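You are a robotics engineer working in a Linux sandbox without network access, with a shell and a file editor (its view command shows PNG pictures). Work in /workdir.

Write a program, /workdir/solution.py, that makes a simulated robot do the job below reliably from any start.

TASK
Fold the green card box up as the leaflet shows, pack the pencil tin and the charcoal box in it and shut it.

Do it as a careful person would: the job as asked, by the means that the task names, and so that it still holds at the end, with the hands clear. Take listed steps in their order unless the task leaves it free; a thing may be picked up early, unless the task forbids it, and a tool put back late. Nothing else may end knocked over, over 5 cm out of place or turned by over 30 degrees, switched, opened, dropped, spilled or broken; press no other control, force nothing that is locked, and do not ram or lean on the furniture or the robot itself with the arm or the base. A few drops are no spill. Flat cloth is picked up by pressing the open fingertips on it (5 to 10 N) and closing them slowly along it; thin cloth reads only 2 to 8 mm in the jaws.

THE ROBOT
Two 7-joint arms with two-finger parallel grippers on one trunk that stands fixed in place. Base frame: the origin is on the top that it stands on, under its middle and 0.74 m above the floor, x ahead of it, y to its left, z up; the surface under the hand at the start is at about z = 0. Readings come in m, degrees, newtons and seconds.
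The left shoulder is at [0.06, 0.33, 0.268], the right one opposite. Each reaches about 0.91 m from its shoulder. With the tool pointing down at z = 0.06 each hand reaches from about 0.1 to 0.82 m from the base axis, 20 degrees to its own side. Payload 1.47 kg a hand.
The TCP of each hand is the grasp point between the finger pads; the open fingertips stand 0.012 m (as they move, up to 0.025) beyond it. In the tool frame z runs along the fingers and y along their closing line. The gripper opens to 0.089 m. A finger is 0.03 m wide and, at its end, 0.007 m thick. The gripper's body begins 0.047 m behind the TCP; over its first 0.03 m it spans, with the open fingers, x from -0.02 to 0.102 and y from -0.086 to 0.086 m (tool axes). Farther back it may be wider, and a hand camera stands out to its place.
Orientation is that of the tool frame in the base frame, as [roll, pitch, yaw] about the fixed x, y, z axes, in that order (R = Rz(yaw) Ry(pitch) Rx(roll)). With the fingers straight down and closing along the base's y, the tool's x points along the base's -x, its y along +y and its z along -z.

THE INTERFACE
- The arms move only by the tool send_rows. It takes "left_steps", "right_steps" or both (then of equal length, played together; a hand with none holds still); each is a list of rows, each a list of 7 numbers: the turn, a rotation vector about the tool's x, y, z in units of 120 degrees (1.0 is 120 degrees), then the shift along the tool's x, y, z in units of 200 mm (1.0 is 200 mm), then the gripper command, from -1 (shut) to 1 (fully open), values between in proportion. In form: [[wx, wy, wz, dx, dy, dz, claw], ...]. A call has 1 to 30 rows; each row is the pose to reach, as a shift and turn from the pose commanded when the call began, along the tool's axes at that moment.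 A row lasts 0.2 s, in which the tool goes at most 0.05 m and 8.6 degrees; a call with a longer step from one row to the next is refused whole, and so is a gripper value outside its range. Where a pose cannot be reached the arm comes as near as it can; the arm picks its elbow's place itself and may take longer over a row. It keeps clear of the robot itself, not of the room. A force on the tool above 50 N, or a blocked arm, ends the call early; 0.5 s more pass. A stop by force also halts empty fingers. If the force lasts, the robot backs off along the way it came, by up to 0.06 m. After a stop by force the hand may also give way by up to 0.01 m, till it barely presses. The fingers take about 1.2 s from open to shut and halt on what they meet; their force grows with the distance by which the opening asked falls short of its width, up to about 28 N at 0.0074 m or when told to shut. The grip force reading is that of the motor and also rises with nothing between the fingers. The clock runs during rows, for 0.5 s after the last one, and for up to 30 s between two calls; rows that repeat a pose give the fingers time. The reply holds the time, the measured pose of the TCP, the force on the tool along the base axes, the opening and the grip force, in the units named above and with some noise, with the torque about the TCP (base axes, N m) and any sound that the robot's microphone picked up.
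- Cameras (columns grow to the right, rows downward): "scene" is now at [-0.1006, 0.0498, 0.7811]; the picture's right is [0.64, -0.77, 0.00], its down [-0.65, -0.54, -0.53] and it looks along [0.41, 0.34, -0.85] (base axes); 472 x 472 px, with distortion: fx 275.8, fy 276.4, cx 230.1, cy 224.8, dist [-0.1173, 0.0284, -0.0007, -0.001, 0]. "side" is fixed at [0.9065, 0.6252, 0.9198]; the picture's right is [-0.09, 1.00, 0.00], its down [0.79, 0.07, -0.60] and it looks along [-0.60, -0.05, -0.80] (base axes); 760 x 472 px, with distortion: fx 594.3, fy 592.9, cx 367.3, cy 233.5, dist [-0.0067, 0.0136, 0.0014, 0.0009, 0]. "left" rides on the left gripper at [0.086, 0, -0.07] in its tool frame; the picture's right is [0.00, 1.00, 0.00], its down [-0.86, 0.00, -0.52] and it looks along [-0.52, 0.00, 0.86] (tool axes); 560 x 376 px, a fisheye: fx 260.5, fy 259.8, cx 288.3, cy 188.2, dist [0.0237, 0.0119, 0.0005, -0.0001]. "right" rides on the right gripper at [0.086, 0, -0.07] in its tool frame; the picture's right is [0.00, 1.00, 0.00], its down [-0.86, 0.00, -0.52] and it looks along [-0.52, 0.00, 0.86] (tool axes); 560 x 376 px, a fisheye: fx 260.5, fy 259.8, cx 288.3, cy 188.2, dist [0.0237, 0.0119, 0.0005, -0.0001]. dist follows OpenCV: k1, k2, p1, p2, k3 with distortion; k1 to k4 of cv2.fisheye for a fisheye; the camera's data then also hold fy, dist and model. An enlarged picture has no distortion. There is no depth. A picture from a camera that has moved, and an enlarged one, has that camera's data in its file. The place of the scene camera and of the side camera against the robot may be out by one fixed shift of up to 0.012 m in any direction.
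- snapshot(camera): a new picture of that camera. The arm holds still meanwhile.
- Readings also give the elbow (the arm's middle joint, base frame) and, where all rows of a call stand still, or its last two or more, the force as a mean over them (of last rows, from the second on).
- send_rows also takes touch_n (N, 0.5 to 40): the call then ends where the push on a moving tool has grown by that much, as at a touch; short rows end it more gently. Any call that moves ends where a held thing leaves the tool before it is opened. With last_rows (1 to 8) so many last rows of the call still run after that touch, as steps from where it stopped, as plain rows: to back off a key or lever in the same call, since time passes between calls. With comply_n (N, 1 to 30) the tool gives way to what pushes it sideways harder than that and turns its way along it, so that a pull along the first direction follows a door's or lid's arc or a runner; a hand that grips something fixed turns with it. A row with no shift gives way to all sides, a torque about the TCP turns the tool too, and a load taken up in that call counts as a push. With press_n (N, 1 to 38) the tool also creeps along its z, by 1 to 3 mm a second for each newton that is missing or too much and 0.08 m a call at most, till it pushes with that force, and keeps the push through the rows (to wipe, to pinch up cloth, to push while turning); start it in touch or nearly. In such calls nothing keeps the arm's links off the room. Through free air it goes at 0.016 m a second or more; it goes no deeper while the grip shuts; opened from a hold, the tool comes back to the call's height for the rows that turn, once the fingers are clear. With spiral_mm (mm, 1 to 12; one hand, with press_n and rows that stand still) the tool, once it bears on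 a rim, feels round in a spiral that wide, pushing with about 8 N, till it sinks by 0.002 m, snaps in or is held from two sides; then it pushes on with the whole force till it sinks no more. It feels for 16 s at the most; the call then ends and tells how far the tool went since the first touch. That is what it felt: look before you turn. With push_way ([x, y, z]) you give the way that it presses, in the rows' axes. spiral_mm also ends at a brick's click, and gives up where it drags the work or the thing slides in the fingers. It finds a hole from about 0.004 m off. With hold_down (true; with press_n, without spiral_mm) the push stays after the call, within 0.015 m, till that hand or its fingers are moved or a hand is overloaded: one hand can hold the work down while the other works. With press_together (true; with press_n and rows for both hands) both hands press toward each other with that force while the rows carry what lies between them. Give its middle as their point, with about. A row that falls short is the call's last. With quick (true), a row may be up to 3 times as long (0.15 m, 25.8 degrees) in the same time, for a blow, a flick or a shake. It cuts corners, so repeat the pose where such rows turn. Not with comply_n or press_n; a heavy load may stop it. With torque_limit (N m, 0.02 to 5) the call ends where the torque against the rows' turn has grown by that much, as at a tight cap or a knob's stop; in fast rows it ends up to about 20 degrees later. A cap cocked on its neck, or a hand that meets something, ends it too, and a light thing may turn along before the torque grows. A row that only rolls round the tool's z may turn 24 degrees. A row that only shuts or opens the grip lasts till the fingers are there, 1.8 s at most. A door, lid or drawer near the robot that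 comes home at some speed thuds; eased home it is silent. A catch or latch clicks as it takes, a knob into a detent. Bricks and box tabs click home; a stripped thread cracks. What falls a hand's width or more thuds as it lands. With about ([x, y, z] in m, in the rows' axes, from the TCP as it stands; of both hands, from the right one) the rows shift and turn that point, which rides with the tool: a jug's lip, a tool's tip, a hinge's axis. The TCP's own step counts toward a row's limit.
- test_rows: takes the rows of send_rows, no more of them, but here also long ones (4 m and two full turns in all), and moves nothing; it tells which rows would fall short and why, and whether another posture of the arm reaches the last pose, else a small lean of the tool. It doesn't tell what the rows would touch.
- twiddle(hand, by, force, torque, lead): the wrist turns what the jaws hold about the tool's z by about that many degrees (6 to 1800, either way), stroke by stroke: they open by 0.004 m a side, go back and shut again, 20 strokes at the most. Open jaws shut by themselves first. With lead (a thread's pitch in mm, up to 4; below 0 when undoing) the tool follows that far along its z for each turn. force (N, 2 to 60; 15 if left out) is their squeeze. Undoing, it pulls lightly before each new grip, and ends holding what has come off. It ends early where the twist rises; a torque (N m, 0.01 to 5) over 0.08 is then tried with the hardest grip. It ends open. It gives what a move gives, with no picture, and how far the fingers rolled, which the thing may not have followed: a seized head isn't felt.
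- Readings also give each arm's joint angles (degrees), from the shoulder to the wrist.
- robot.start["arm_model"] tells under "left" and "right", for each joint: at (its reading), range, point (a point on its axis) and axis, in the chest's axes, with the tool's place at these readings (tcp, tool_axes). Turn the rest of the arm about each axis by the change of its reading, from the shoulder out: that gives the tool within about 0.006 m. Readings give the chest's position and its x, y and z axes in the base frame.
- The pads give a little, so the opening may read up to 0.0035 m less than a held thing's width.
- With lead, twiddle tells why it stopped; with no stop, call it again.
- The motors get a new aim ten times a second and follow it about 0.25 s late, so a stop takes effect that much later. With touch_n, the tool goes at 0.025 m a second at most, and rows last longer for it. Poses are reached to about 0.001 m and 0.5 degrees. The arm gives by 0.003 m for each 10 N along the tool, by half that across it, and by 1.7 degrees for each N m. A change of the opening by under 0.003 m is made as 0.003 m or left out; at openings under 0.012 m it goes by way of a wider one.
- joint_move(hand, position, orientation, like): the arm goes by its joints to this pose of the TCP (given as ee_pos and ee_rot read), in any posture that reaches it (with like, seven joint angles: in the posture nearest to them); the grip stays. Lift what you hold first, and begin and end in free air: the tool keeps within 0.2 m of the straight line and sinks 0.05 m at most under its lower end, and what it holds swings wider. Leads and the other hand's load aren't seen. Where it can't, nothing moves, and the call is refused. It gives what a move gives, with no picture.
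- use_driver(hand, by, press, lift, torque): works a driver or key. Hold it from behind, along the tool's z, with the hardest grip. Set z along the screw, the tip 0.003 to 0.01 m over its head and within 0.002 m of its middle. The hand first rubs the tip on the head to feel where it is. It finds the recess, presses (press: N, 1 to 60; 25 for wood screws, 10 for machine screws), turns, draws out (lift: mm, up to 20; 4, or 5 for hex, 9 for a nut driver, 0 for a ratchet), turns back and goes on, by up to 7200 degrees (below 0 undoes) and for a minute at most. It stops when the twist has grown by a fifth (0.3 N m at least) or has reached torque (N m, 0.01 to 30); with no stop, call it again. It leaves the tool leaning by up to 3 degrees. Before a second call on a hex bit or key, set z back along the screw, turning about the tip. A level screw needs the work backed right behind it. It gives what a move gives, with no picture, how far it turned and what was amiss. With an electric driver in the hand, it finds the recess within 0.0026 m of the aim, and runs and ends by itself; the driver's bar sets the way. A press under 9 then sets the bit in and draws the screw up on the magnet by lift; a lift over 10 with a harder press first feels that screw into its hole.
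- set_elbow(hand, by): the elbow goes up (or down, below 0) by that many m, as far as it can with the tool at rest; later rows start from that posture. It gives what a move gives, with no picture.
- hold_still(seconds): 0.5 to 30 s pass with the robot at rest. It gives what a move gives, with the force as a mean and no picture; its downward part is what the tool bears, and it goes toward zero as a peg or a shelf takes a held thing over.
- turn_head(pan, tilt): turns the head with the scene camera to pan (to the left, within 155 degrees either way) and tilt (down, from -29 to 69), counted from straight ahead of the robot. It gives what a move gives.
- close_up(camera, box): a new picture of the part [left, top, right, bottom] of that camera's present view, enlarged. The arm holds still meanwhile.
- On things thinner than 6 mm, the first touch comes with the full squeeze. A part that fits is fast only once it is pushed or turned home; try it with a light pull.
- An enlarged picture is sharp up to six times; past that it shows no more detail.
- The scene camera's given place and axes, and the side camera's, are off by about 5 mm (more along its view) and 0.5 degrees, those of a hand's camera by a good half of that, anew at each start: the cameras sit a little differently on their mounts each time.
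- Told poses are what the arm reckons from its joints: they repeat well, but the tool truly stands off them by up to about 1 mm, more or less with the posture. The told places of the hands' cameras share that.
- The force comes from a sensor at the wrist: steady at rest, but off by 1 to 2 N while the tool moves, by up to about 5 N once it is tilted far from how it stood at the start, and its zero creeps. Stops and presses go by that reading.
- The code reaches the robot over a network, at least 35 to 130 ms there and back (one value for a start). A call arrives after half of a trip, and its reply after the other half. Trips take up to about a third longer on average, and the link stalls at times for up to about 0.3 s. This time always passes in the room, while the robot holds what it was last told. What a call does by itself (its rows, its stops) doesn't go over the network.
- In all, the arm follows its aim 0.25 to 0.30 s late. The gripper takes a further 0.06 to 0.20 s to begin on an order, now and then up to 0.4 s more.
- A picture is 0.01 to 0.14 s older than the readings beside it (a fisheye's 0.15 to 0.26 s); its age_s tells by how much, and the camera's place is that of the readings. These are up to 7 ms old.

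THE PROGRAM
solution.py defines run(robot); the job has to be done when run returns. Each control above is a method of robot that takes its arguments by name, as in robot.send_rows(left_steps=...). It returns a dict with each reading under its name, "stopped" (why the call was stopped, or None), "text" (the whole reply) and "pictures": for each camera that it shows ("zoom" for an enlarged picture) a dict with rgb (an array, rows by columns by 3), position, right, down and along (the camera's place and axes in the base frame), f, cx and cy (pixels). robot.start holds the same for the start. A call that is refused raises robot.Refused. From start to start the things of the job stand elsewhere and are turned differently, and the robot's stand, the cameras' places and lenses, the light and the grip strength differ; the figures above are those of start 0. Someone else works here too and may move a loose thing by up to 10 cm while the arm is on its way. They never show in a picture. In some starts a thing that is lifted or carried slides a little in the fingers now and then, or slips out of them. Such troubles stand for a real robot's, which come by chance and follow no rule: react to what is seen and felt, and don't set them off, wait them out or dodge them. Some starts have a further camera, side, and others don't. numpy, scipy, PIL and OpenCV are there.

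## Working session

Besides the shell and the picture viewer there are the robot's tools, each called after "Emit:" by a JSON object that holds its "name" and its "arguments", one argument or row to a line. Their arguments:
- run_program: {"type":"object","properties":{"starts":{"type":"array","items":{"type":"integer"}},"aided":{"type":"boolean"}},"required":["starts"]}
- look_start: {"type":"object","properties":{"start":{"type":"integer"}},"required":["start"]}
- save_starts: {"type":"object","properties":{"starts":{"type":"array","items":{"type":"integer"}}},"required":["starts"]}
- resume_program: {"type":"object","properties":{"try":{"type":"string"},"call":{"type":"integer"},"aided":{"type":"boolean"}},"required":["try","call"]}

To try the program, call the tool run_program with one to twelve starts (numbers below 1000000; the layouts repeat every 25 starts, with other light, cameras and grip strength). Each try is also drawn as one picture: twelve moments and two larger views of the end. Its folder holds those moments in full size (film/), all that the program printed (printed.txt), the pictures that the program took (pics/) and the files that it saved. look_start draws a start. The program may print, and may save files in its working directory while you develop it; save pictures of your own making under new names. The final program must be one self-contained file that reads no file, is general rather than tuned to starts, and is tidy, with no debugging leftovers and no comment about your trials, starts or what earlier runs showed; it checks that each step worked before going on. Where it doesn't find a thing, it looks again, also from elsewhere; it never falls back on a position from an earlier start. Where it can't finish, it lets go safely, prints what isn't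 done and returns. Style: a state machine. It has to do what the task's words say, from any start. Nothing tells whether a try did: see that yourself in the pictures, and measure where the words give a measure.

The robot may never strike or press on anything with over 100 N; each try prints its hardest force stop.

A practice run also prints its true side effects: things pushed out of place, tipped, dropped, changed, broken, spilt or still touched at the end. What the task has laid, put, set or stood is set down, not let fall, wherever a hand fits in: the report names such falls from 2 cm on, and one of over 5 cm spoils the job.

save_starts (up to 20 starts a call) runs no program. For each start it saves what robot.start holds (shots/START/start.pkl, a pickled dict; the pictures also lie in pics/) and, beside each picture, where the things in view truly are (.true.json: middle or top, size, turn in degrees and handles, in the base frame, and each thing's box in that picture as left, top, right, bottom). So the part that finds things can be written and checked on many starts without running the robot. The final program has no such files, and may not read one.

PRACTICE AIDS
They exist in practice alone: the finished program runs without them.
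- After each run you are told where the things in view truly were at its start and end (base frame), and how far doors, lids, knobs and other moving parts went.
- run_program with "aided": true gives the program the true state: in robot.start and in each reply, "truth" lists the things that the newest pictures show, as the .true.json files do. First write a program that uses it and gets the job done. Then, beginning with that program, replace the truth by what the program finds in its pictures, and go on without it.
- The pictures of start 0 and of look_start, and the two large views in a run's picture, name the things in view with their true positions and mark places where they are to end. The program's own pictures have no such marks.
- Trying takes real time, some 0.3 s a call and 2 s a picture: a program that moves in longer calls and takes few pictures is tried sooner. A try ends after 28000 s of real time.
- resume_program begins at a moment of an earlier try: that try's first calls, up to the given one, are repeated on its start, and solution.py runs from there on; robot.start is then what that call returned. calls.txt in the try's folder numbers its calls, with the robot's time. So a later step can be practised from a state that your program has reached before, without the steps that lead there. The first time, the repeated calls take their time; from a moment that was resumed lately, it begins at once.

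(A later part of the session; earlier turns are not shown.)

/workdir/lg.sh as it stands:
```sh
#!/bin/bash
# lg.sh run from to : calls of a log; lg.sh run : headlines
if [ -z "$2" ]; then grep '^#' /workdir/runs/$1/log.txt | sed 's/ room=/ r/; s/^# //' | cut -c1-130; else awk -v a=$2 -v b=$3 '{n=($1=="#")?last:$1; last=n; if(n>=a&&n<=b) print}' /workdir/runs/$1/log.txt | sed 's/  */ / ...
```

```bash
cd /workdir; cat src/30_plan.py
```

```text
# ---------------------------------------------------------------------------------- where to work

STEADY, WORKING = 0, 1
HOLD_TILT = 47
ENOUGH, AMPLE = 0.012, 0.024
MOVE_COST = 0.15
SIGN = {"right": 1, "left": -1}
TRAY = {"front wall": 89.5, "wall top": 84, "inner wall": 95,
        **{f"{side} {part}": 89.5 for side in SIGN for part in ("side", "front ear")}}
OPEN = {"back wall": 44, "lid": 12}
SHUT = {"back wall": 88, "lid": 94, "flap": 86}


class Need:
    """Fingertip points (x, y, z and maybe a tilt about x, in the box's frame) that a hand must reach,
    turned in one of these ways."""

    def __init__(self, role, width, turns, *points, offset=np.eye(4)):
        self.role, self.width, self.turns, self.points = role, width, turns, np.array([p[:3] for p in points])
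        self.poses = np.array([[tip(rx(sum(p[3:])) @ R, p[:3], width) @ offset for p in points] for R in turns])


class Stage:
    """The room that a piece of work takes: the creases that it sets, points that must lie on the table,
    and the hands' needs, that of a steady hand first."""

    def __init__(self, result, firm, *needs):
        self.result, self.needs = result, needs
        self.firm = np.vstack([rectangle(0.16, 0.16), np.reshape(firm, (-1, 3))])


def upright(*cameras):
    return [down(camera) for camera in cameras]


def holding(y, way, leans, lead=0.0):
    """The lower edge of the shut fingertips on the card at y. The hand leans about a point that lies lead behind them."""
    y, z = y - lead * sin(HOLD_TILT) * sin(way), lead * cos(HOLD_TILT)
    return Need(STEADY, 0, [leaning(way + lean, HOLD_TILT) for lean in leans], (0, y, z), (0, y, z + 0.08), offset=shift(x=0.015, z=lead))


def lid_finger(tilt):
    return [leaning(way, tilt, camera) for way in (-90, -100, -80, -110, -70) for camera in (90, -90)]


def work_stages():
    """name: the ways in which that step can be done."""
    straight, wide = (0, 8, -8, 16, -16), (0, 15, -15, 30, -30, 45, -45)
    between_ears = holding(0.064, -90, straight, 0.03)
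    stages = {
        "front wall": [Stage(TRAY, [(0, -0.205, 0)], between_ears,
                             Need(WORKING, 0.045, upright(0, 180), (0, -0.176, 0), (0, -0.07, 0.005),
                                  (0, -0.158, 0.068, 38), (0, -0.06, 0.043, 38)))],
        "flap": [Stage({"flap": 58}, [(0, 0.34, 0)], holding(0.19, 90, wide + (60, -60, 75, -75, 90, -90)),
                       Need(WORKING, 0.03, upright(0, 180), (0, 0.321, 0, -5), (0, 0.25, 0.03, -16), (0, 0.28, 0.09, -16)))],
        "back wall": [Stage(OPEN, [],
                            Need(STEADY, 0.035, upright(0, 180), (0, FRONT_WALL_Y, 0.03), (0, FRONT_WALL_Y, 0.03, 12)),
                            Need(WORKING, 0, lid_finger(50), (0, 0.35, 0.015), (0, 0.165, 0.135), (0, 0.085, 0.04)))],
        "lid": [Stage(SHUT, [], Need(STEADY, 0, [leaning(90, 25, 180)], (0, -0.13, 0.04), (0, -0.08, 0.055, -15)),
                      Need(WORKING, 0, lid_finger(45), (0, 0.22, 0.08), (0, 0.08, 0.125), (0, 0.015, 0.06)))],
    }
    for name, y in PACKED_Y.items():
        stages[name] = [Stage({}, [], Need(WORKING, 0.06, upright(0, 180), (0, y, 0.008), (0, y, 0.09)))]
    for side, s in SIGN.items():
        leans = np.array([0, 10, -10, 20, 30, 40, 50, 60]) * s
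        stages[f"{side} side"] = [
            Stage({f"{side} side": 88, f"{side} front ear": -20, f"{side} back ear": -20}, [(s * 0.155, end * 0.02, 0)],
                  holding(end * 0.058, end * -90, end * leans),
                  Need(WORKING, 0.06, upright(end * -90), (s * 0.118, end * 0.02, 0), (s * 0.02, end * -0.035, 0.02)))
            for end in (1, -1)]
        stages[f"{side} wing"] = [
            Stage({f"{side} wing": 92}, [(s * 0.14, y, 0), (0, 0.28, 0)], holding(y + end * 0.027, end * -90, end * leans[:n]),
                  Need(WORKING, 0.04, upright(end * -90), (s * 0.116, y, 0), (s * 0.03, y - end * 0.05, 0.015)))
            for end, y, n in ((1, 0.235, 8), (-1, 0.205, 4))]
        for ear, end, holds in (("back", 1, [holding(0.262, -90, wide), holding(-0.058, 90, straight)]),
                                ("front", -1, [between_ears])):
            sweep = Need(WORKING, 0, upright(0, 180, -90),
                         (s * 0.115, end * 0.12, 0.01), (s * 0.05, end * 0.055, 0.01), (s * 0.125, end * 0.05, 0.035))
            stages[f"{side} {ear} ear"] = [Stage({f"{side} {ear} ear": 92}, hold.points[0] * [1, 1.1, 0], hold, sweep) for hold in holds]
    return stages


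STAGES = work_stages()


def wall_grips(angles):
    """The poses (in the box's frame) at which a hand can take the box by a wall that stands."""
    grips = []
    if angles["inner wall"] > 80:
        grips += [tip(R, (x, FRONT_WALL_Y, 0.03)) for x in (0, 0.03, -0.03) for R in upright(0, 180)]
    for side, s in SIGN.items():
        if angles[f"{side} side"] > 75 and angles["back wall"] < 20:
            grips += [tip(R, (s * 0.0865, y, 0.03)) for y in (0, 0.04, -0.04) for R in upright(-90, 90)]
    return np.array(grips)


def edge_pushes():
    """Where a push turns the flat blank: a frame on its edge with x inward, the point that it turns about, and which way."""
    middle, gyration, pushes = np.array([0, 0.06, 0]), 0.145, []
    edges = ((123, 245, 180), (123, 195, 180), (71, 305, 197), (134, -100, 180), (136, -50, 180), (82, -168, 180), (110, -137, 90))
    for (x, y, way), s in itertools.product(edges, (1, -1)):
        edge = flat((s * x / 1000, y / 1000, 90 + s * (way - 90)))
        lever = np.cross(edge[:3, 3] - middle, edge[:3, 0])[2]
        pushes.append((edge, middle + gyration ** 2 / lever * edge[:3, 1], np.sign(lever)))
    return pushes


# Where the open fingertips can press on the flat blank, the most central first.
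DRAG_SPOTS = np.array([(x, y, CARD) for y in (0, 0.05, -0.05, 0.1, -0.1, 0.15, 0.2, -0.145, 0.245, 0.285)
                       for x in (0, 0.035, -0.035, 0.09, -0.09) if abs(x) < 0.04 or abs(y) < 0.11])


def in_parts(function, places, size=2000):
    return np.concatenate([function(places[i:i + size]) for i in range(0, max(len(places), 1), size)])


def chain(successors, node):
    """A node and those that follow it in a tree of shortest ways."""
    return [node] + (chain(successors, successors[node]) if successors[node] >= 0 else [])


def card_room(room, card, firm, places):
    """The room that the card has toward the furniture and the table's edge, and what stands up toward the robot."""
    B = flat(places)
    return np.minimum.reduce([room.to_furniture(apply(B, card)).min(-1) - 0.003, room.on_table(apply(B, firm)).min(-1) + 0.005,
                              room.to_robot(apply(B, card[card[:, 2] > 0.015])).min(-1, initial=1) + 0.005])


def rate(room, stage, card, hands, places):
    """For each place, the room (up to AMPLE) that a stage has there, then the best turn for each of its needs."""
    B, rating = flat(places), np.zeros((len(places), 1 + len(stage.needs)))
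    score = rating[:, 0]
    score[:] = np.minimum(card_room(room, card, stage.firm, places), AMPLE)
    steady = np.zeros((len(places), len(hand_balls(0)) + ARM_BALLS, 3))
    for k, need in enumerate(stage.needs):
        best = np.full(len(places), -1.0)
        in_reach = norm(apply(B, need.points) - SHOULDER[hands[need.role]] * [1, 1, 0]).max(-1) < (0.75 if need.turns[0][2, 2] < -0.99 else 0.88)
        for j, poses in enumerate(need.poses):
            rows = np.nonzero((score > 0) & (best < score) & in_reach)[0]
            centres, radii, free = room.fit(hands[need.role], B[rows, None] @ poses, need.width)
            free = np.minimum(free.min(-1), score[rows])
            if k:
                mine, other = (centres[free > 0], radii), (steady[rows[free > 0], None], radii)
                free[free > 0] = np.minimum.reduce([free[free > 0], apart(some(mine, 0, ARM_BALLS), other).min(-1),
                                                    apart(some(mine, ARM_BALLS), some(other, 0, ARM_BALLS)).min(-1)])
            better = free > best[rows]
            best[rows[better]], rating[rows[better], 1 + k] = free[better], j
            if need.role == STEADY:
                steady[rows[better]] = centres[better, 0]
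        score[:] = best
    return rating


def grip_room(room, grips, places):
    """The room that the best grip of either hand has at each place."""
    B, best = flat(places), np.full(len(places), -1.0)
    for hand, grip in itertools.product(HANDS, grips):
        rows = np.nonzero((best < AMPLE) & (norm(places[:, :2] - SHOULDER[hand][:2]) < 0.82))[0]
        best[rows] = np.maximum(best[rows], room.fit(hand, B[rows] @ grip, 0.035)[2])
    return best


def drag_room(room, places):
    """The room that the best spot for drawing the flat blank has at each place."""
    cells = np.round(apply(flat(places), DRAG_SPOTS) / 0.02)
    cells, index = np.unique(cells[..., 0] + 1j * cells[..., 1], return_inverse=True)
    spots = 0.02 * np.c_[cells.real, cells.imag, 0 * cells.real]
    free = grip_room(room, [tip(R, (0, 0, CARD)) for R in upright(0, 90, 180, -90)], spots)
    return np.minimum(free, room.on_table(spots) - 0.04)[index].reshape(len(places), -1).max(-1) - 0.01


def near_item(name, places, points, radii=0.0):
    """How near these points or balls come to a loose thing at each of its places."""
    def nearest(part):
        outside = abs(apply(np.linalg.inv(flat(part)), points)) - np.array(ITEMS[name]) * [0.5, 0.5, 1]
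        return (norm(np.maximum(outside, 0)) - radii).min(-1)

    return in_parts(nearest, places, 200)


def near_items(card, items, places):
    """How near the card, at each of its places, comes to the loose things (name: place)."""
    nearest = np.ones(len(places))
    for name, place in items.items():
        x, y, _ = coordinates(np.linalg.inv(flat(place)), apply(flat(places), card))
        nearest = np.minimum(nearest, np.maximum(abs(x) - ITEMS[name][0] / 2, abs(y) - ITEMS[name][1] / 2).min(-1))
    return nearest


class Map:
    """The places that the box can be slid to from where it is, each with the cost of the way there."""

    def __init__(self, room, angles, items, start, reach, turn):
        grips, card = wall_grips(angles), card_points(angles, 0.05)
        step = np.array([0.02, 0.02, 7.5] if turn else [0.01, 0.01, 7.5])
        half = np.round([reach, reach, turn] / step).astype(int)
        cells = np.argwhere(np.ones(2 * half + 1))
        places = start + (cells - half) * step
        inside = (room.on_table(places * [1, 1, 0]) > 0.03) & (room.to_leaflet(places * [1, 1, 0]) > 0.07)
        cells, places = cells[inside], places[inside]
        free = in_parts(lambda part: card_room(room, card, rectangle(0.15, 0.15), part), places)
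        origin = np.argmin(norm((places - start) / step))
        least = min(0, free[origin] - 0.002)
        rows = np.nonzero(free > least)[0]
        handled = in_parts(lambda part: grip_room(room, grips, part), places[rows]) if len(grips) else drag_room(room, places[rows])
        free[rows] = np.minimum(free[rows], handled)
        keep = (free > least) | (np.arange(len(free)) == origin)
        cells, self.places, free, origin = cells[keep], places[keep], free[keep], keep[:origin].sum()
        blocked = in_parts(lambda part: near_items(card, items, part), self.places) < 0.02
        toll = 1 + 3 * np.clip(1 - free / AMPLE, 0, 3) + 2 * blocked
        a, b = cKDTree(cells).query_pairs(1.8, output_type="ndarray").T
        lengths = norm((self.places[a] - self.places[b]) * [1, 1, 0.002 if len(grips) else 0.004]) * (toll[a] + toll[b]) / 2
        graph = coo_matrix((lengths, (a, b)), (len(cells), len(cells)))
        self.cost, self.previous = dijkstra(graph, directed=False, indices=origin, return_predecessors=True)
        self.cost = 0.5 * np.log1p(self.cost / 0.5) + MOVE_COST * blocked
        self.step = step * (half > 0)

    def route(self, node):
        return self.places[chain(self.previous, node)[::-1]]


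class Station:
    """A step's stage at the best of some places, with its hands (steady, working) and how each is turned."""

    def __init__(self, room, angles, name, stage, hands, places):
        self.name, self.stage, self.hands = name, stage, hands
        self.card = np.vstack([card_points(angles, 0.05), card_points({**angles, **stage.result}, 0.05)])
        rating = in_parts(lambda part: rate(room, stage, self.card, hands, part), places)
        self.rooms, best = rating[:, 0], np.argmax(rating[:, 0])
        self.place, self.room, self.route = places[best], rating[best, 0], places[best, None]
        self.turns = [need.turns[int(j)] for need, j in zip(stage.needs, rating[best, 1:])]
        self.poses = [need.poses[int(j)] for need, j in zip(stage.needs, rating[best, 1:])]

    def room_for(self, name, places):
        """How far a loose thing at these places is from the box on its route, and from the hands at their work."""
        card = apply(flat(np.vstack([self.route[:-1:3], self.place])), self.card).reshape(-1, 3)
        nearest = near_item(name, places, card)
        for need, poses in zip(self.stage.needs, self.poses):
            balls = hand_balls(need.width)
            centres = apply(flat(self.place) @ poses, balls[:, :3]).reshape(-1, 3)
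            nearest = np.minimum(nearest, near_item(name, places, centres, np.tile(balls[:, 3], len(poses))))
        return nearest


def stations(room, angles, names, places):
    return [Station(room, angles, name, stage, (OTHER[hand], hand), places)
            for name in names for stage in STAGES[name] for hand in HANDS]


def cramped(room):
    """What too little room is worth, as a way to slide the box."""
    return np.where(room > 0, 10 * (AMPLE - room) + 80 * np.maximum(ENOUGH - room, 0), np.inf)


def find_station(room, angles, items, place, names, later):
    """A station for one of these steps that has room, takes little moving of the box and suits the later steps too."""
    here = stations(room, angles, names, place[None])
    best = max(here, key=lambda station: station.room)
    if best.room >= ENOUGH:
        return best
    ranges = ((0.16, 45), (0.3, 75), (1.1, 195)) if len(wall_grips(angles)) else ((0.16, 0), (0.3, 0), (1.1, 120))
    for reach, turn in ranges:
        area = Map(room, angles, items, place, reach, turn)
        found = stations(room, angles, names, area.places)
        costs = np.array([area.cost + cramped(station.rooms) for station in found])
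        if costs.min() < 2 * reach + 0.1:
            break
    if MOVE_COST + costs.min() >= cramped(best.room):
        if best.room <= 0:
            raise Failed(f"found no place with room for the {names[0]}")
        return best
    cost = costs.min(0)
    if reach > 1 and "front wall" in later:
        roomy = np.max([other.rooms for other in stations(room, {**angles, **TRAY}, ["front wall"], area.places)], 0)
        cost += 2 * cKDTree(area.places[roomy >= roomy.max() - 0.008, :2]).query(area.places[:, :2])[0] * (roomy.max() > 0)
    nodes = np.nonzero(cost < cost.min() + 3 * MOVE_COST)[0]
    for name in (names[1:] and names) + later[:3]:
        if len(nodes):
            nodes = nodes[np.max([other.rooms for other in stations(room, angles, [name], area.places[nodes])], 0) > ENOUGH + 0.004]
            cost[nodes] -= MOVE_COST
    node = np.argmin(cost)
    best, route = found[np.argmin(costs[:, node])], area.route(node)
    around = np.array(list(itertools.product((0, -0.3, 0.3), repeat=3))) * area.step
    best = Station(room, angles, best.name, best.stage, best.hands, route[-1] + around)
    best.route = np.vstack([route, best.place])
    return best
```

```bash
cd /workdir; cat d_way.py; for r in 1 8 4 5 13; do echo == $r; grep -n 'TROUBLE' runs/072_start$r/log.txt | cut -c1-140; done; ./lg.sh 072_start8 150 172 170
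```

```text
import sys,io,contextlib; from fk import *
_gw=Arms.give_way; _way=Arms.way; OUT=sys.stdout
def P(*a): print(*a,file=OUT)
def pq(h,M): q=polar(h,M); return np.round(q*[1,100,100,1,1,1]).astype(int)
def way(self,hand,goal,width,others,*a):
    t=time.time(); r=_way(self,hand,goal,width,others,*a)
    c=self.clearance(hand,np.array([self.aim[hand],goal]),width,self.clutter(),others,np.array([self.joints(hand),solve(hand,goal)]))
    P(' way',hand,pq(hand,self.aim[hand]),'->',pq(hand,goal),'ok' if r else 'NONE','alone' if others is None else '',*([] if r else [np.round(c*1000).astype(int).clip(-99,99).tolist()]),f'{time.time()-t:.1f}s'); return r
def gw(self,hand,balls,*a):
    P('give_way',hand,'other at',pq(OTHER[hand],self.aim[OTHER[hand]]),len(balls[0])); diag(self,hand,balls); return _gw(self,hand,balls,*a)
def diag(self,hand,balls):
    now, width, other = polar(hand, self.aim[hand]), self.opening[hand], self.balls(OTHER[hand])
    rests = np.array(list(itertools.product(MIRROR[hand][0] * np.arange(-135, 76, 10), (0.25, 0.32, 0.4, 0.5, 0.6),(0.2, TRAVEL_Z), [0], [0], {np.clip(now[5], -140, 140), now[5] / 2})))
    poses = from_polar(hand, rests); c=self.clearance(hand, poses, width, self.clutter(), other); good=(c>MARGINS+.003).all(-1)
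    away=in_parts(lambda part: apart(posture(hand, part, width), balls), poses, 50)
    i=np.argmax(np.where(good,away,-1)); j=np.argmax(away)
    P('  good',good.sum(),'az',rests[good,0].min(),rests[good,0].max(),'best away',round(away[i]*1000),rests[i,:3],'any',round(away[j]*1000),rests[j,:3],'tcp',balls[0][-1])
Arms.way=way; Arms.give_way=gw
job=load(sys.argv[1]); state=job.choose
with contextlib.redirect_stdout(io.StringIO()):
    for k in range(int(sys.argv[2]) if len(sys.argv)>2 else 2):
        P('#',state.__name__,job.hands.station and job.hands.station.name)
        try: state=state()
        except Failed as f: P('FAILED',f); break
== 1
245:# TROUBLE at 192 in crease: the right arm finds no clear way
253:# TROUBLE at 196 in crease: the right arm finds no clear way
562:# TROUBLE at 431 in crease: the right arm finds no clear way
572:# TROUBLE at 437 in crease: the right arm finds no clear way
584:# TROUBLE at 445 in crease: the right arm finds no clear way
796:# TROUBLE at 611 in crease: the left arm finds no clear way
828:# TROUBLE at 637 in crease: the left arm finds no clear way
960:# TROUBLE at 740 in crease: the right arm finds no clear way
== 8
73:# TROUBLE at 55 in check: the right side stands at 1 degrees
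202:# TROUBLE at 156 in check: the left side stands at -9 degrees
212:# TROUBLE at 162 in crease: the right arm finds no clear way
220:# TROUBLE at 166 in crease: the right arm finds no clear way
228:# TROUBLE at 170 in crease: the right arm finds no clear way
== 4
44:# TROUBLE at 36 in clear: the right arm was stopped: stopped in row 1 (right hand): the held thing left the tool; the commanded pose is n
112:# TROUBLE at 92 in shift_box: the right arm finds no clear way
565:# TROUBLE at 439 in shift_box: the right arm finds no clear way
572:# TROUBLE at 442 in shift_box: the right arm finds no clear way
== 5
271:# TROUBLE at 206 in shift_box: the left arm falls short
273:# TROUBLE at 207 in recover: the left arm falls short
275:# TROUBLE at 208 in recover: the left arm falls short
277:# TROUBLE at 209 in recover: the left arm falls short
279:# TROUBLE at 210 in finish: the left arm falls short
== 13
352:# TROUBLE at 277 in crease: the inner wall doesn't come home
843:# TROUBLE at 639 in pack: the right arm finds no clear way
867:# TROUBLE at 658 in pack: the right arm finds no clear way
916:# TROUBLE at 700 in pack: the fingers came down on the charcoal box
948:# TROUBLE at 727 in pack: the charcoal box has been moved
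1012:# TROUBLE at 780 in pack: the left arm was stopped: stopped in row 15 (left hand): the held thing left the tool; the commanded pose is 
 150 t=264 fold:1613 l tip=[-28.9 -35.1 23.5] F=[-4.2 5. 11.1] w=61.6 O=[3 -4 23] LBE=-10 LFE=-10 LS=140
 151 t=266 fold:1613 l tip=[-29.1 -35.3 21.1] F=[-6.1 5.9 13.2] w=62.4 O=[3 -4 23] LBE=-19 LFE=-19 LS=143
 152 t=267 fold:1613 l tip=[-29.5 -35.1 19.2] F=[-7.3 6.3 14.2] w=62.9 O=[2 -4 23] LBE=-27 LFE=-27 LS=146
 153 t=276 hold fold:1614 l tip=[-28.3 -35.3 17.8] F=[-5.5 5.4 12.1] w=61.9 O=[3 -4 23] LBE=-40 LFE=-40 LS=150
 154 t=278 fold:1615 l tip=[-81.8 -34.6 88.2] F=[0.1 0.1 -0.2] w=60.1 O=[2 -4 23] LBE=-18 LFE=-18 LS=88
 155 t=278 snap look_at_box<check:1421 
 156 t=278 snap look_at_box<check:1421 
 156 trk lr (402,493,134.5) n=154 f=0.58 sd=0.5,0.09 LS=87~0.4(32, 35) 1s
 156 trk r (403,493,134.4) n=80 f=0.65 sd=0.8,0.15 LS=-9~0.6(23, 6) 1s
 156 ERR (-1,-1,-0.4) RBE+17 RFE+17 LS-97 LFE+18 LBE+18 p(-9,-2,3.1) c(21,-1,7.3)
# TROUBLE at 156 in check: the left side stands at -9 degrees
 157 t=281 let_go<recover:2101 l tip=[-84.7 -31.3 98.6] F=[0.4 0.1 0.1] w=60.1 O=[2 -3 23] 
 158 t=283 release<let_go:1552 r tip=[-5.3 48.2 75.7] F=[-0.4 0.3 -1.9] w=0.0 el=73 
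 159 t=284 hold release<let_go:1553 r tip=[-4.8 47.9 77.7] F=[-0.5 0.1 -1.7] w=0.0 el=74 
 160 t=286 release<let_go:1553 r tip=[1.1 43.2 110.6] F=[-0.6 0.3 -1.9] w=0.0 el=73 
 161 t=286 snap look_at_box<recover:1421 
 162 t=286 snap look_at_box<recover:1421 
 162 trk lr (403,490,134.5) n=207 f=0.70 sd=0.6,0.09 LS=87~0.4(39, 3) 2s
 162 ERR (1,-0,-0.2) RBE+17 RFE+17 LFE+18 LBE+18 c(21,-1,7.3)
# 162 t=286 crease [left side] v0 by left room=24 at (403,490,134.5)
# TROUBLE at 162 in crease: the right arm finds no clear way
 163 t=314 let_go<recover:2101 l tip=[-83.3 -33.1 99.2] F=[0.1 0. 0.] w=60.1 
 164 t=315 let_go<recover:2101 r tip=[2.8 41.4 110.5] F=[-0.6 0.2 -1.8] w=0.0 el=73 
 165 t=315 snap look_at_box<recover:1421 
 166 t=315 snap look_at_box<recover:1421 
 166 trk lr (403,491,134.5) n=217 f=0.72 sd=0.6,0.09 LS=87~0.4(42, 0) 1s
 166 ERR (1,-0,-0.2) RBE+17 RFE+17 LFE+18 LBE+18 c(21,-1,7.3)
# 166 t=315 crease [left side] v0 by left room=22 at (403,491,134.5)
# TROUBLE at 166 in crease: the right arm finds no clear way
 167 t=338 let_go<recover:2101 l tip=[-83.4 -33. 99.1] F=[0.4 0.2 -0.3] w=60.1 
 168 t=339 let_go<recover:2101 r tip=[2.7 41.4 110.5] F=[-0.6 0.3 -1.8] w=0.0 el=73 
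 169 t=339 snap look_at_box<recover:1421 
 170 t=339 snap look_at_box<recover:1421 
 170 trk lr (403,490,134.5) n=208 f=0.70 sd=0.6,0.09 LS=87~0.4(42, 0) 1s
 170 ERR (0,0,-0.2) RBE+17 RFE+17 LFE+18 LBE+18 c(21,-1,7.3)
# 170 t=339 crease [left side] v0 by left room=16 at (403,490,134.5)
# TROUBLE at 170 in crease: the right arm finds no clear way
 171 t=364 let_go<finish:2101 l tip=[-83.2 -33.2 99.1] F=[0.4 0.2 -0.2] w=60.1 
 172 t=364 let_go<finish:2101 r tip=[2.9 41.2 110.5] F=[-0.8 0.1 -1.8] w=0.0 el=73 
# END missing ['left side', 'right back ear', 'left back ear', 'right front ear', 'left front ear', 'front wall', 'right wing', 'left wing', 'flap', 'back wall', 'pencil 
```

```bash
cd /workdir; cat src/20_room.py; cat fake.py; cat fakes.sh
```

```text
# ---------------------------------------------------------------------------------- arms and room

SHOULDER = {"left": np.array([0.06, 0.33, 0.268]), "right": np.array([0.06, -0.33, 0.268])}
HANDS = ("left", "right")
OTHER = {"left": "right", "right": "left"}
UP = np.array([0.0, 0.0, 1.0])
MAST = [((0, 0, 0.1), (-0.13, 0, 0.75), 0.03), ((-0.06, 0, 0.09), (0.05, 0, 0.11), 0.04), ((0, 0, 0), (0, 0, 0.05), 0.055)]
COLUMN = {hand: (SHOULDER[hand] * [1, 1, 0], SHOULDER[hand], 0.068) for hand in HANDS}
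PLUGS = [(foot + [0, 0, 0.025], foot + [-0.085, 0, 0.025], 0.025) for foot, _, _ in COLUMN.values()]
TRAVEL_Z = 0.33

# The right arm: each joint's offset (across, along) from the one before, and balls (link, x, y, z, radius)
# that cover its links. The left arm is its mirror image.
JOINT_OFFSETS = ((0, 0), (0, 0), (0, 0), (0.0525, 0.293), (-0.0775, 0.3425), (0, 0), (-0.076, 0.2467))
JOINT_LIMITS = np.array([[-160, -110, -100, 0, -80, -60, -160], [160, 112, 100, 190, 80, 150, 160]])
MIRROR = {"right": np.ones(7), "left": np.array([-1, 1, -1, 1, -1, 1, -1])}
LINK_BALLS = np.array([
    (0, 0, 0, 0, 70), (0, 0, 76, 0, 61), (1, 0, 64, 100, 68), (1, 0, 0, 100, 55), (1, 7, 15, 182, 65), (2, 34, 14, 288, 72),
    (3, 0, -45, 0, 52), (3, -5, -100, 5, 54), (3, -60, -90, 65, 50), (3, -75, -40, 90, 50), (3, -82, 6, 121, 56),
    (4, 10, 6, -158, 42), (4, 0, -25, -80, 38), (4, 6, -45, 9, 36), (4, 9, 23, 3, 34), (5, -48, 8, 8, 37),
    (5, -76, 0, -4, 41), (5, -76, 0, 49, 42)]) / [1, 1000, 1000, 1000, 1000]
UPPER_BALLS, LOWER_BALLS, ARM_BALLS = 4, 12, len(LINK_BALLS)


def hand_balls(width):
    """Balls (x, y, z, radius) in the tool's frame that cover the hand."""
    balls = [(0.086, 0, -0.08, 0.025), (0.055, 0, -0.11, 0.016), (-0.04, 0, -0.1, 0.026)]
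    for s in (1, -1):
        balls += [(0, s * 0.015, -0.135, 0.04), (0, s * 0.022, -0.08, 0.034), (0, s * (0.035 + 0.4 * width), -0.052, 0.018),
                  (0, s * (width / 2 + 0.002), -0.02, 0.015), (0, s * width / 2, 0.008, 0.015)]
    return np.array(balls)


def links(hand, joints):
    """For each link, its x, y and z axes and a point on its joint's axis (the TCP for the last)."""
    (x, y, z), point, frames = np.eye(3), SHOULDER[hand], np.zeros(joints.shape + (4, 3))
    angles = (joints + [0, 0, 0, 0, 0, 0, 180])[..., None]
    for k, (across, along) in enumerate(JOINT_OFFSETS):
        c, s, point = cos(angles[..., k, :]), sin(angles[..., k, :]), point + across * x + along * z
        x, y, z = (c * x - s * z, y, c * z + s * x) if k % 2 else (c * x + s * y, c * y - s * x, z)
        for row, vector in enumerate((x, y, z, point)):
            frames[..., k, row, :] = vector
    return frames


def elbow_up(hand, poses):
    """The joint angles with the whole arm in one upright plane; exact unless the fingers lean out of it."""
    upper, fore, x, z = np.hypot(*JOINT_OFFSETS[3]), np.hypot(*JOINT_OFFSETS[4]), poses[..., :3, 0], poses[..., :3, 2]
    root = poses[..., :3, 3] - JOINT_OFFSETS[6][1] * z - SHOULDER[hand]
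    outward = unit(root * [1, 1, 0])
    lean = np.degrees(np.arctan2(dot(z, outward), -z[..., 2]))
    far, high = dot(root, outward) + JOINT_OFFSETS[6][0] * cos(lean), root[..., 2] + JOINT_OFFSETS[6][0] * sin(lean)
    span = np.clip(np.hypot(far, high), 0.06, 0.648)
    pitch = np.degrees(np.arctan2(far, high) - np.arccos((span ** 2 + upper ** 2 - fore ** 2) / (2 * span * upper))) - 10.16
    bend = np.degrees(np.arccos((span ** 2 - upper ** 2 - fore ** 2) / (2 * fore * upper))) + 22.91
    offset = unit(np.cross(z, np.cross(UP, outward)))
    roll = np.degrees(np.arctan2(dot(np.cross(offset, x), z), dot(offset, x)))
    return np.stack([heading(outward), pitch, 0 * pitch, bend, 0 * pitch, 180 - lean - pitch - bend, roll], -1)


def solve(hand, poses, seed=None):
    """The joint angles for these poses that take the least turning from the seed."""
    seed = elbow_up(hand, poses) if seed is None else seed
    joints, goals = np.array(seed).reshape(-1, 7), np.swapaxes(poses, -1, -2).reshape(-1, 4, 4)[..., :3]
    rows = np.nonzero(joints[:, 3] > 30)[0]
    for _ in range(7):
        frames = links(hand, joints[rows])
        error = np.hstack([goals[rows, 3] - frames[:, 6, 3], 0.125 * np.cross(frames[:, 6, :3], goals[rows, :3]).sum(1)])
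        rows, frames, error = (part[norm(error) > 0.001] for part in (rows, frames, error))
        if not len(rows):
            break
        axes = frames[:, range(7), [2, 1, 2, 1, 2, 1, 2]]
        J = np.concatenate([np.cross(axes, frames[:, 6:, 3] - frames[:, :, 3]), 0.25 * axes], -1)
        step = np.degrees(J @ np.linalg.solve(np.swapaxes(J, 1, 2) @ J + 2e-4 * np.eye(6), error[..., None]))[..., 0]
        joints[rows] += step * np.minimum(1, 25 / norm(step))[:, None]
    return joints.reshape(seed.shape)


def posture(hand, poses, width, joints=None):
    """Centres and radii of the balls of the arm and its hand, and the room left to its limits (below 0: out of reach)."""
    joints = solve(hand, poses) if joints is None else joints
    frames, tool = links(hand, joints), hand_balls(width)
    local = np.c_[LINK_BALLS[:, 1:4] * [1, MIRROR[hand][0], 1], np.ones(ARM_BALLS)]
    centres = (local[:, None] @ frames[..., LINK_BALLS[:, 0].astype(int), :, :])[..., 0, :]
    span, miss = norm(frames[..., 4, 3, :] - SHOULDER[hand]), norm(frames[..., 6, 3, :] - poses[..., :3, 3])
    slack = np.minimum.reduce([0.641 - span, span - 0.135, 0.1 - 20 * miss,
                               0.002 * np.minimum(joints - JOINT_LIMITS[0], JOINT_LIMITS[1] - joints).min(-1)])
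    return np.concatenate([centres, apply(poses, tool[:, :3])], -2), np.r_[LINK_BALLS[:, 4], tool[:, 3]], slack


def some(balls, start, stop=None):
    return balls[0][..., start:stop, :], balls[1][start:stop]


def to_capsule(points, a, b, radius):
    a, way = np.array(a, float), np.subtract(b, a)
    s = np.clip((points - a) @ way / (way @ way), 0, 1)
    return norm(points - a - s[..., None] * way) - radius


def apart(balls, others):
    """The least distance between two sets of balls."""
    (a, ra), (b, rb) = balls[:2], others[:2]
    squares = dot(a, a)[..., :, None] + dot(b, b)[..., None, :] - 2 * a @ np.swapaxes(b, -1, -2)
    return (np.sqrt(abs(squares)) - ra[:, None] - rb).min((-1, -2))


class Room:
    """What is known to be table (a pose on its near edge with y across it, its extent and depth), and the leaflet."""

    def __init__(self, table, depth, leaflet):
        self.table, self.depth, self.leaflet = np.linalg.inv(table), depth, leaflet
        self.ends, self.caution = (np.inf, -np.inf), 0.0
        self.covers(np.vstack([apply(leaflet, rectangle(0.42, 0.193)), *(SHOULDER[hand] + rectangle(0.12, 0.12) for hand in HANDS)]))

    def covers(self, points):
        """Takes note that the table reaches under these points."""
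        x, y, _ = coordinates(self.table, points)
        self.ends, self.depth = (min(self.ends[0], x.min()), max(self.ends[1], x.max())), max(self.depth, y.max())

    def on_table(self, points):
        """How far inside the table's edges the points lie."""
        x, y, _ = coordinates(self.table, points)
        return np.minimum(np.minimum(x - self.ends[0], self.ends[1] - x), np.minimum(y, self.depth - y))

    def to_leaflet(self, points):
        x, y, z = coordinates(np.linalg.inv(self.leaflet), points)
        profile = np.maximum(np.maximum(-0.87 * (y + 0.099) + 0.493 * z, 0.988 * (y - 0.0965) + 0.154 * z), z - 0.267)
        beside = abs(x) - 0.21
        return np.where((profile > 0) & (beside > 0), np.hypot(profile, beside), np.maximum(profile, beside))

    def to_furniture(self, points):
        """The distance to the leaflet, or to where a wall may stand behind or beside the table."""
        x, y, _ = coordinates(self.table, points)
        walls = np.minimum(np.minimum(x - self.ends[0], self.ends[1] - x) + 0.4, self.depth - y)
        return np.minimum(walls, self.to_leaflet(points))

    @staticmethod
    def to_robot(points, hands=HANDS):
        """The distance to the mast and to these arms' columns."""
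        return np.minimum.reduce([to_capsule(points, *part) for part in MAST + PLUGS + [COLUMN[hand] for hand in hands]])

    def gaps(self, hand, poses, width, joints=None):
        """The arm's balls at these poses, and the room left to its limits, to the robot itself and to the furniture."""
        *balls, slack = posture(hand, poses, width, joints)
        (tool, radii), (elbow, thick) = some(balls, LOWER_BALLS), some(balls, UPPER_BALLS, LOWER_BALLS)
        robot = np.minimum.reduce([(self.to_robot(tool) - radii).min(-1), (self.to_robot(elbow, []) - thick).min(-1),
                                   apart((tool, radii), some(balls, 0, UPPER_BALLS)) + 0.005,
                                   apart(balls, (SHOULDER[OTHER[hand]][None], 0.09))])
        furniture = np.minimum((self.to_furniture(tool) - radii).min(-1), (self.to_furniture(elbow) - thick).min(-1))
        return *balls, np.stack([slack - self.caution, robot - self.caution, furniture], -1)

    def fit(self, hand, poses, width):
        """The arm's balls at these poses, and the least room that it has."""
        centres, radii, gaps = self.gaps(hand, poses, width)
        return centres, radii, gaps.min(-1)
"""kinematic stand-in for the robot, to catch plain bugs"""
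import sys,pickle,os; sys.path.insert(0,'/workdir')
import dev; from dev import *; from geo import truth
class Fake:
    class Refused(Exception): pass
    def __init__(s,n):
        s.start=pickle.load(open(f'shots/{n}/start.pkl','rb')); s.start['truth']=list(truth(n).values()); s.r={k:v for k,v in s.start.items() if k not in('pictures','truth')}
        s.M={h:pose(Rotation.from_euler('xyz',s.r[h+'_ee_rot'],degrees=True).as_matrix(),s.r[h+'_ee_pos']) for h in HANDS}
    def hold_still(s,seconds): return dict(s.r)
    def set_elbow(s,hand,by): s.r[hand+"_joint angles"]=solve(hand,s.M[hand])*MIRROR[hand]; return dict(s.r)
    def snapshot(s,camera): return dict(s.r,pictures=s.start['pictures'])
    def send_rows(s,**k):
        for h in HANDS:
            if h+'_steps' in k:
                R=np.array(k[h+'_steps']); P=[s.M[h]]+[s.M[h]@pose(spin(r[:3]*120),r[3:6]*.2) for r in R]
                for a,b in zip(P,P[1:]): assert gap(a,b)[0]<.05 and gap(a,b)[1]<8.6,gap(a,b)
                q=np.array(s.r[h+'_joint angles'])*MIRROR[h]
                for M in P: q=solve(h,M,q)
                s.r[h+'_joint angles']=q*MIRROR[h]
                M=s.M[h]=P[-1]; w=(R[-1,6]+1)*.0445; s.r['time']+=.2*len(R)+.6
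                who=[f.function for f in inspect.stack(0)]
                if w<.001 and 'take_wall' in who: w=.003
                if w<.001 and (JOB[0].arms.loaded or 'pick' in who): w=.04
                F=[0,0,26] if 'press_n' in k else [0,0,0]
                if 'fold' in who or 'front_wall' in who: F=s.M[h][:3,1]*5*np.sign(dot(s.M[h][:3,1],M[:3,3]-apply(JOB[0].eyes.box(),[(0,.235*('wing' in JOB[0].hands.station.name),0)])[0]))
                s.r.update({h+'_ee_pos':M[:3,3],h+'_ee_rot':Rotation.from_matrix(M[:3,:3]).as_euler('xyz',degrees=True),h+'_gripper_width':w,h+'_elbow':posture(h,M,w)[0][2],h+'_ft_force':F})
        return dict(s.r)
class E(Eyes):
    def survey(self):
        from offl import nominal_room
        c=TH['green card box']['centre']; s=1 if (c[1]<0 or c[0]<0.1) else 0
        self.arms.room=nominal_room(s,TH,None); self.place=true_place(); self.items={n:pl(TH[n]) for n in ITEMS}
    def look_at_box(self,worked=None,within=ROUGH,slack=1.0,shots=None,views=4):
        points=apply(self.box(),card_points(self.angles,0.05))
        if not self.glance(points): self.view(points)
    def spot_item(self,*a): return True
r=Fake(int(sys.argv[1])); D='/tmp/fk/'+sys.argv[1]; os.system(f'rm -rf {D}; mkdir -p {D}'); os.chdir(D); dev.main(r,eyes=E,tries=4)
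#!/bin/bash
# fakes.sh layouts... : run on the kinematic stand-in, two at a time
cd /workdir; export OMP_NUM_THREADS=1 OPENBLAS_NUM_THREADS=1
echo $@ | tr ' ' '\n' | xargs -P2 -I{} sh -c 'timeout 2500 python fake.py {} > /tmp/f{}.txt 2>&1'
for n in $@; do echo "== $n" $(grep -c '^# [0-9]' /tmp/f$n.txt) states; grep -E '^# (TROUBLE|CRASH|END)' /tmp/f$n.txt | cut -c1-110; done
```

```bash
cd /workdir; export OMP_NUM_THREADS=1 OPENBLAS_NUM_THREADS=1; cat fk.py; ls runs/072_start1/job_* | xargs -n1 basename | tr '\n' ' '; echo; ls runs/072_start4/job_* | xargs -n1 basename | tr '\n' ' '; (timeout 280 python d_way.py runs/072_start8/job_162.pkl > /tmp/a1.txt 2>&1 &  timeout 280 python d_way.py runs/072_start1/job_196.pkl > /tmp/a2.txt 2>&1; wait); cat /tmp/a1.txt /tmp/a2.txt | cut -c1-200; ./lg.sh 072_start1 183 200 130
```

```text
"""resume a job pickle on the kinematic stand-in"""
import sys,pickle,os; sys.path.insert(0,'/workdir')
import dev; from dev import *; from geo import truth
src=open('/workdir/fake.py').read().split("r=Fake(")[0]; exec(src)
def load(path):
    job,name,n,th=pickle.load(open(path,'rb')); TH.update(th); N[0]=n
    r=Fake(0); r.r=dict(job.arms.reading); r.r={k:v for k,v in r.r.items() if k not in('truth','heard') and 'reach' not in k}; r.r['stopped']=None; r.M={h:job.arms.pose(h) for h in HANDS}; job.arms.robot=r; JOB[0]=job
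    job.eyes.__class__=E
    return job
job_012.pkl job_058.pkl job_087.pkl job_095.pkl job_105.pkl job_115.pkl job_125.pkl job_151.pkl job_164.pkl job_175.pkl job_186.pkl job_196.pkl job_200.pkl job_216.pkl job_234.pkl job_246.pkl job_258.pkl job_289.pkl job_294.pkl job_311.pkl job_343.pkl job_348.pkl job_370.pkl job_375.pkl job_395.pkl job_422.pkl job_427.pkl job_435.pkl job_441.pkl job_449.pkl job_475.pkl job_480.pkl job_501.pkl job_506.pkl job_523.pkl job_566.pkl job_571.pkl job_585.pkl job_625.pkl job_650.pkl job_677.pkl job_682.pkl job_696.pkl job_728.pkl job_733.pkl job_752.pkl job_789.pkl job_794.pkl job_809.pkl job_847.pkl job_873.pkl job_896.pkl job_918.pkl job_948.pkl job_957.pkl job_994.pkl 
job_014.pkl job_043.pkl job_064.pkl job_080.pkl job_095.pkl job_113.pkl job_122.pkl job_146.pkl job_165.pkl job_184.pkl job_205.pkl job_216.pkl job_227.pkl job_246.pkl job_268.pkl job_283.pkl job_294.pkl job_307.pkl job_320.pkl job_345.pkl job_358.pkl job_379.pkl job_389.pkl job_405.pkl job_436.pkl job_442.pkl # choose left side
# crease left side
 way right [ 69  83  13 -13 -48 -16] -> [ 69  83  12 -12 -45 -15] NONE  [[31, 61, 99, 99, 93, 53], [40, 56, 99, 97, 88, 52]] 2.8s
 way right [ 69  83  13 -13 -48 -16] -> [ 69  83  12 -12 -45 -15] NONE alone [[31, 61, 99, 99, 93, 99], [40, 56, 99, 97, 88, 99]] 5.3s
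 way right [ 69  83  13 -13 -48 -16] -> [ 69  83  12 -12 -45 -15] NONE  [[31, 61, 99, 99, 93, 53], [40, 56, 99, 97, 88, 52]] 2.6s
 way right [ 69  83  13 -13 -48 -16] -> [ 69  83  12 -12 -45 -15] NONE alone [[31, 61, 99, 99, 93, 99], [40, 56, 99, 97, 88, 99]] 5.1s
 way right [ 69  83  13 -13 -48 -16] -> [ 69  83  12 -12 -45 -15] NONE  [[31, 61, 99, 99, 93, 53], [40, 56, 99, 97, 88, 52]] 2.9s
 way right [ 69  83  13 -13 -48 -16] -> [ 69  83  12 -12 -45 -15] NONE alone [[31, 61, 99, 99, 93, 99], [40, 56, 99, 97, 88, 99]] 4.9s
FAILED the right arm finds no clear way
# choose left side
# crease left side
 way right [ 71  40  16  16 -33  13] -> [ 75  39  12  19 -43  24] NONE  [[42, 83, 99, 99, 99, 99], [24, 30, 99, 97, 94, 99]] 9.0s
 way right [ 71  40  16  16 -33  13] -> [ 75  39  12  19 -43  24] NONE alone [[42, 83, 99, 99, 99, 99], [24, 30, 99, 97, 94, 99]] 9.0s
 way right [ 71  40  16  16 -33  13] -> [ 75  39  12  19 -43  24] NONE  [[42, 83, 99, 99, 99, 99], [24, 30, 99, 97, 94, 99]] 8.9s
 way right [ 71  40  16  16 -33  13] -> [ 75  39  12  19 -43  24] NONE alone [[42, 83, 99, 99, 99, 99], [24, 30, 99, 97, 94, 99]] 8.2s
 way right [ 71  40  16  16 -33  13] -> [ 75  39  12  19 -43  24] NONE  [[42, 83, 99, 99, 99, 99], [24, 30, 99, 97, 94, 99]] 9.3s
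 way right [ 71  40  16  16 -33  13] -> [ 75  39  12  19 -43  24] ok alone 5.9s
FAILED the right arm finds no clear way
 183 t=437 drag<shift_box:1842 r tip=[-0.6 21.6 2.7] F=[0.6 -2.7 6.9] w=60.4 
 184 t=439 drag<shift_box:1843 r tip=[-0.1 24. 93.] F=[-0.3 0.5 -0.3] w=59.6 
 185 t=439 snap look_at_box<drag:1421 
 186 t=439 snap look_at_box<drag:1421 
 186 trk lr (161,109,179.2) n=289 f=0.94 sd=0.4,0.08 0s
 186 ERR (-0,-1,0.0)
# 186 t=439 crease [left side] v0 by left room=12 at (161,109,179.2)
 187 t=451 travel<approach:922 r tip=[-48.3 48.2 115.9] F=[-0.4 0.2 -0.2] w=0.0 
 188 t=452 set_ travel<approach:922 !!right hand out of reach, appro row 1
 189 t=453 travel<approach:922 r tip=[-17.1 45.8 121.8] F=[-0.5 0.4 -0.4] w=0.0 el=101 
 190 t=454 set_ travel<approach:922 !!right hand out of reach, appro row 1
 191 t=479 travel<approach:922 r tip=[-26.2 50. 143.] F=[-0.1 0.2 -0.4] w=0.0 el=62 
 192 t=480 set_ travel<approach:922 !!right hand out of reach, appro row 1
# TROUBLE at 192 in crease: the right arm finds no clear way
 193 t=480 let_go<recover:2101 l tip=[-283.2 -122.4 178.1] F=[0. -0.3 -0.5] w=59.6 
 194 t=481 let_go<recover:2101 r tip=[-26.5 49.7 143.1] F=[-0.2 0.4 -0.6] w=0.0 el=62 
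 195 t=481 snap look_at_box<recover:1421 
 196 t=481 snap look_at_box<recover:1421 
 196 trk lr (161,108,179.2) n=287 f=0.98 sd=0.3,0.09 LS=0~0.6(44, 0) 1s
 196 ERR (-0,-0,-0.0)
# 196 t=481 crease [left side] v0 by left room=6 at (161,108,179.2)
# TROUBLE at 196 in crease: the right arm finds no clear way
 197 t=512 let_go<recover:2101 l tip=[-283.3 -123. 178.1] F=[0.2 -0.4 -0.4] w=59.6 
 198 t=513 let_go<recover:2101 r tip=[-26.7 49.3 143.1] F=[-0.4 0.3 -0.5] w=0.0 el=62 
 199 t=513 snap look_at_box<recover:1421 
 200 t=513 snap look_at_box<recover:1421 
 200 trk lr (161,108,179.2) n=286 f=0.98 sd=0.3,0.09 LS=0~0.6(43, 0) 1s
 200 ERR (-0,-0,-0.0)
# 200 t=513 shift_box [right side] v0 by left room=23 at (161,108,179.2) -> (395,222,124.4)
```

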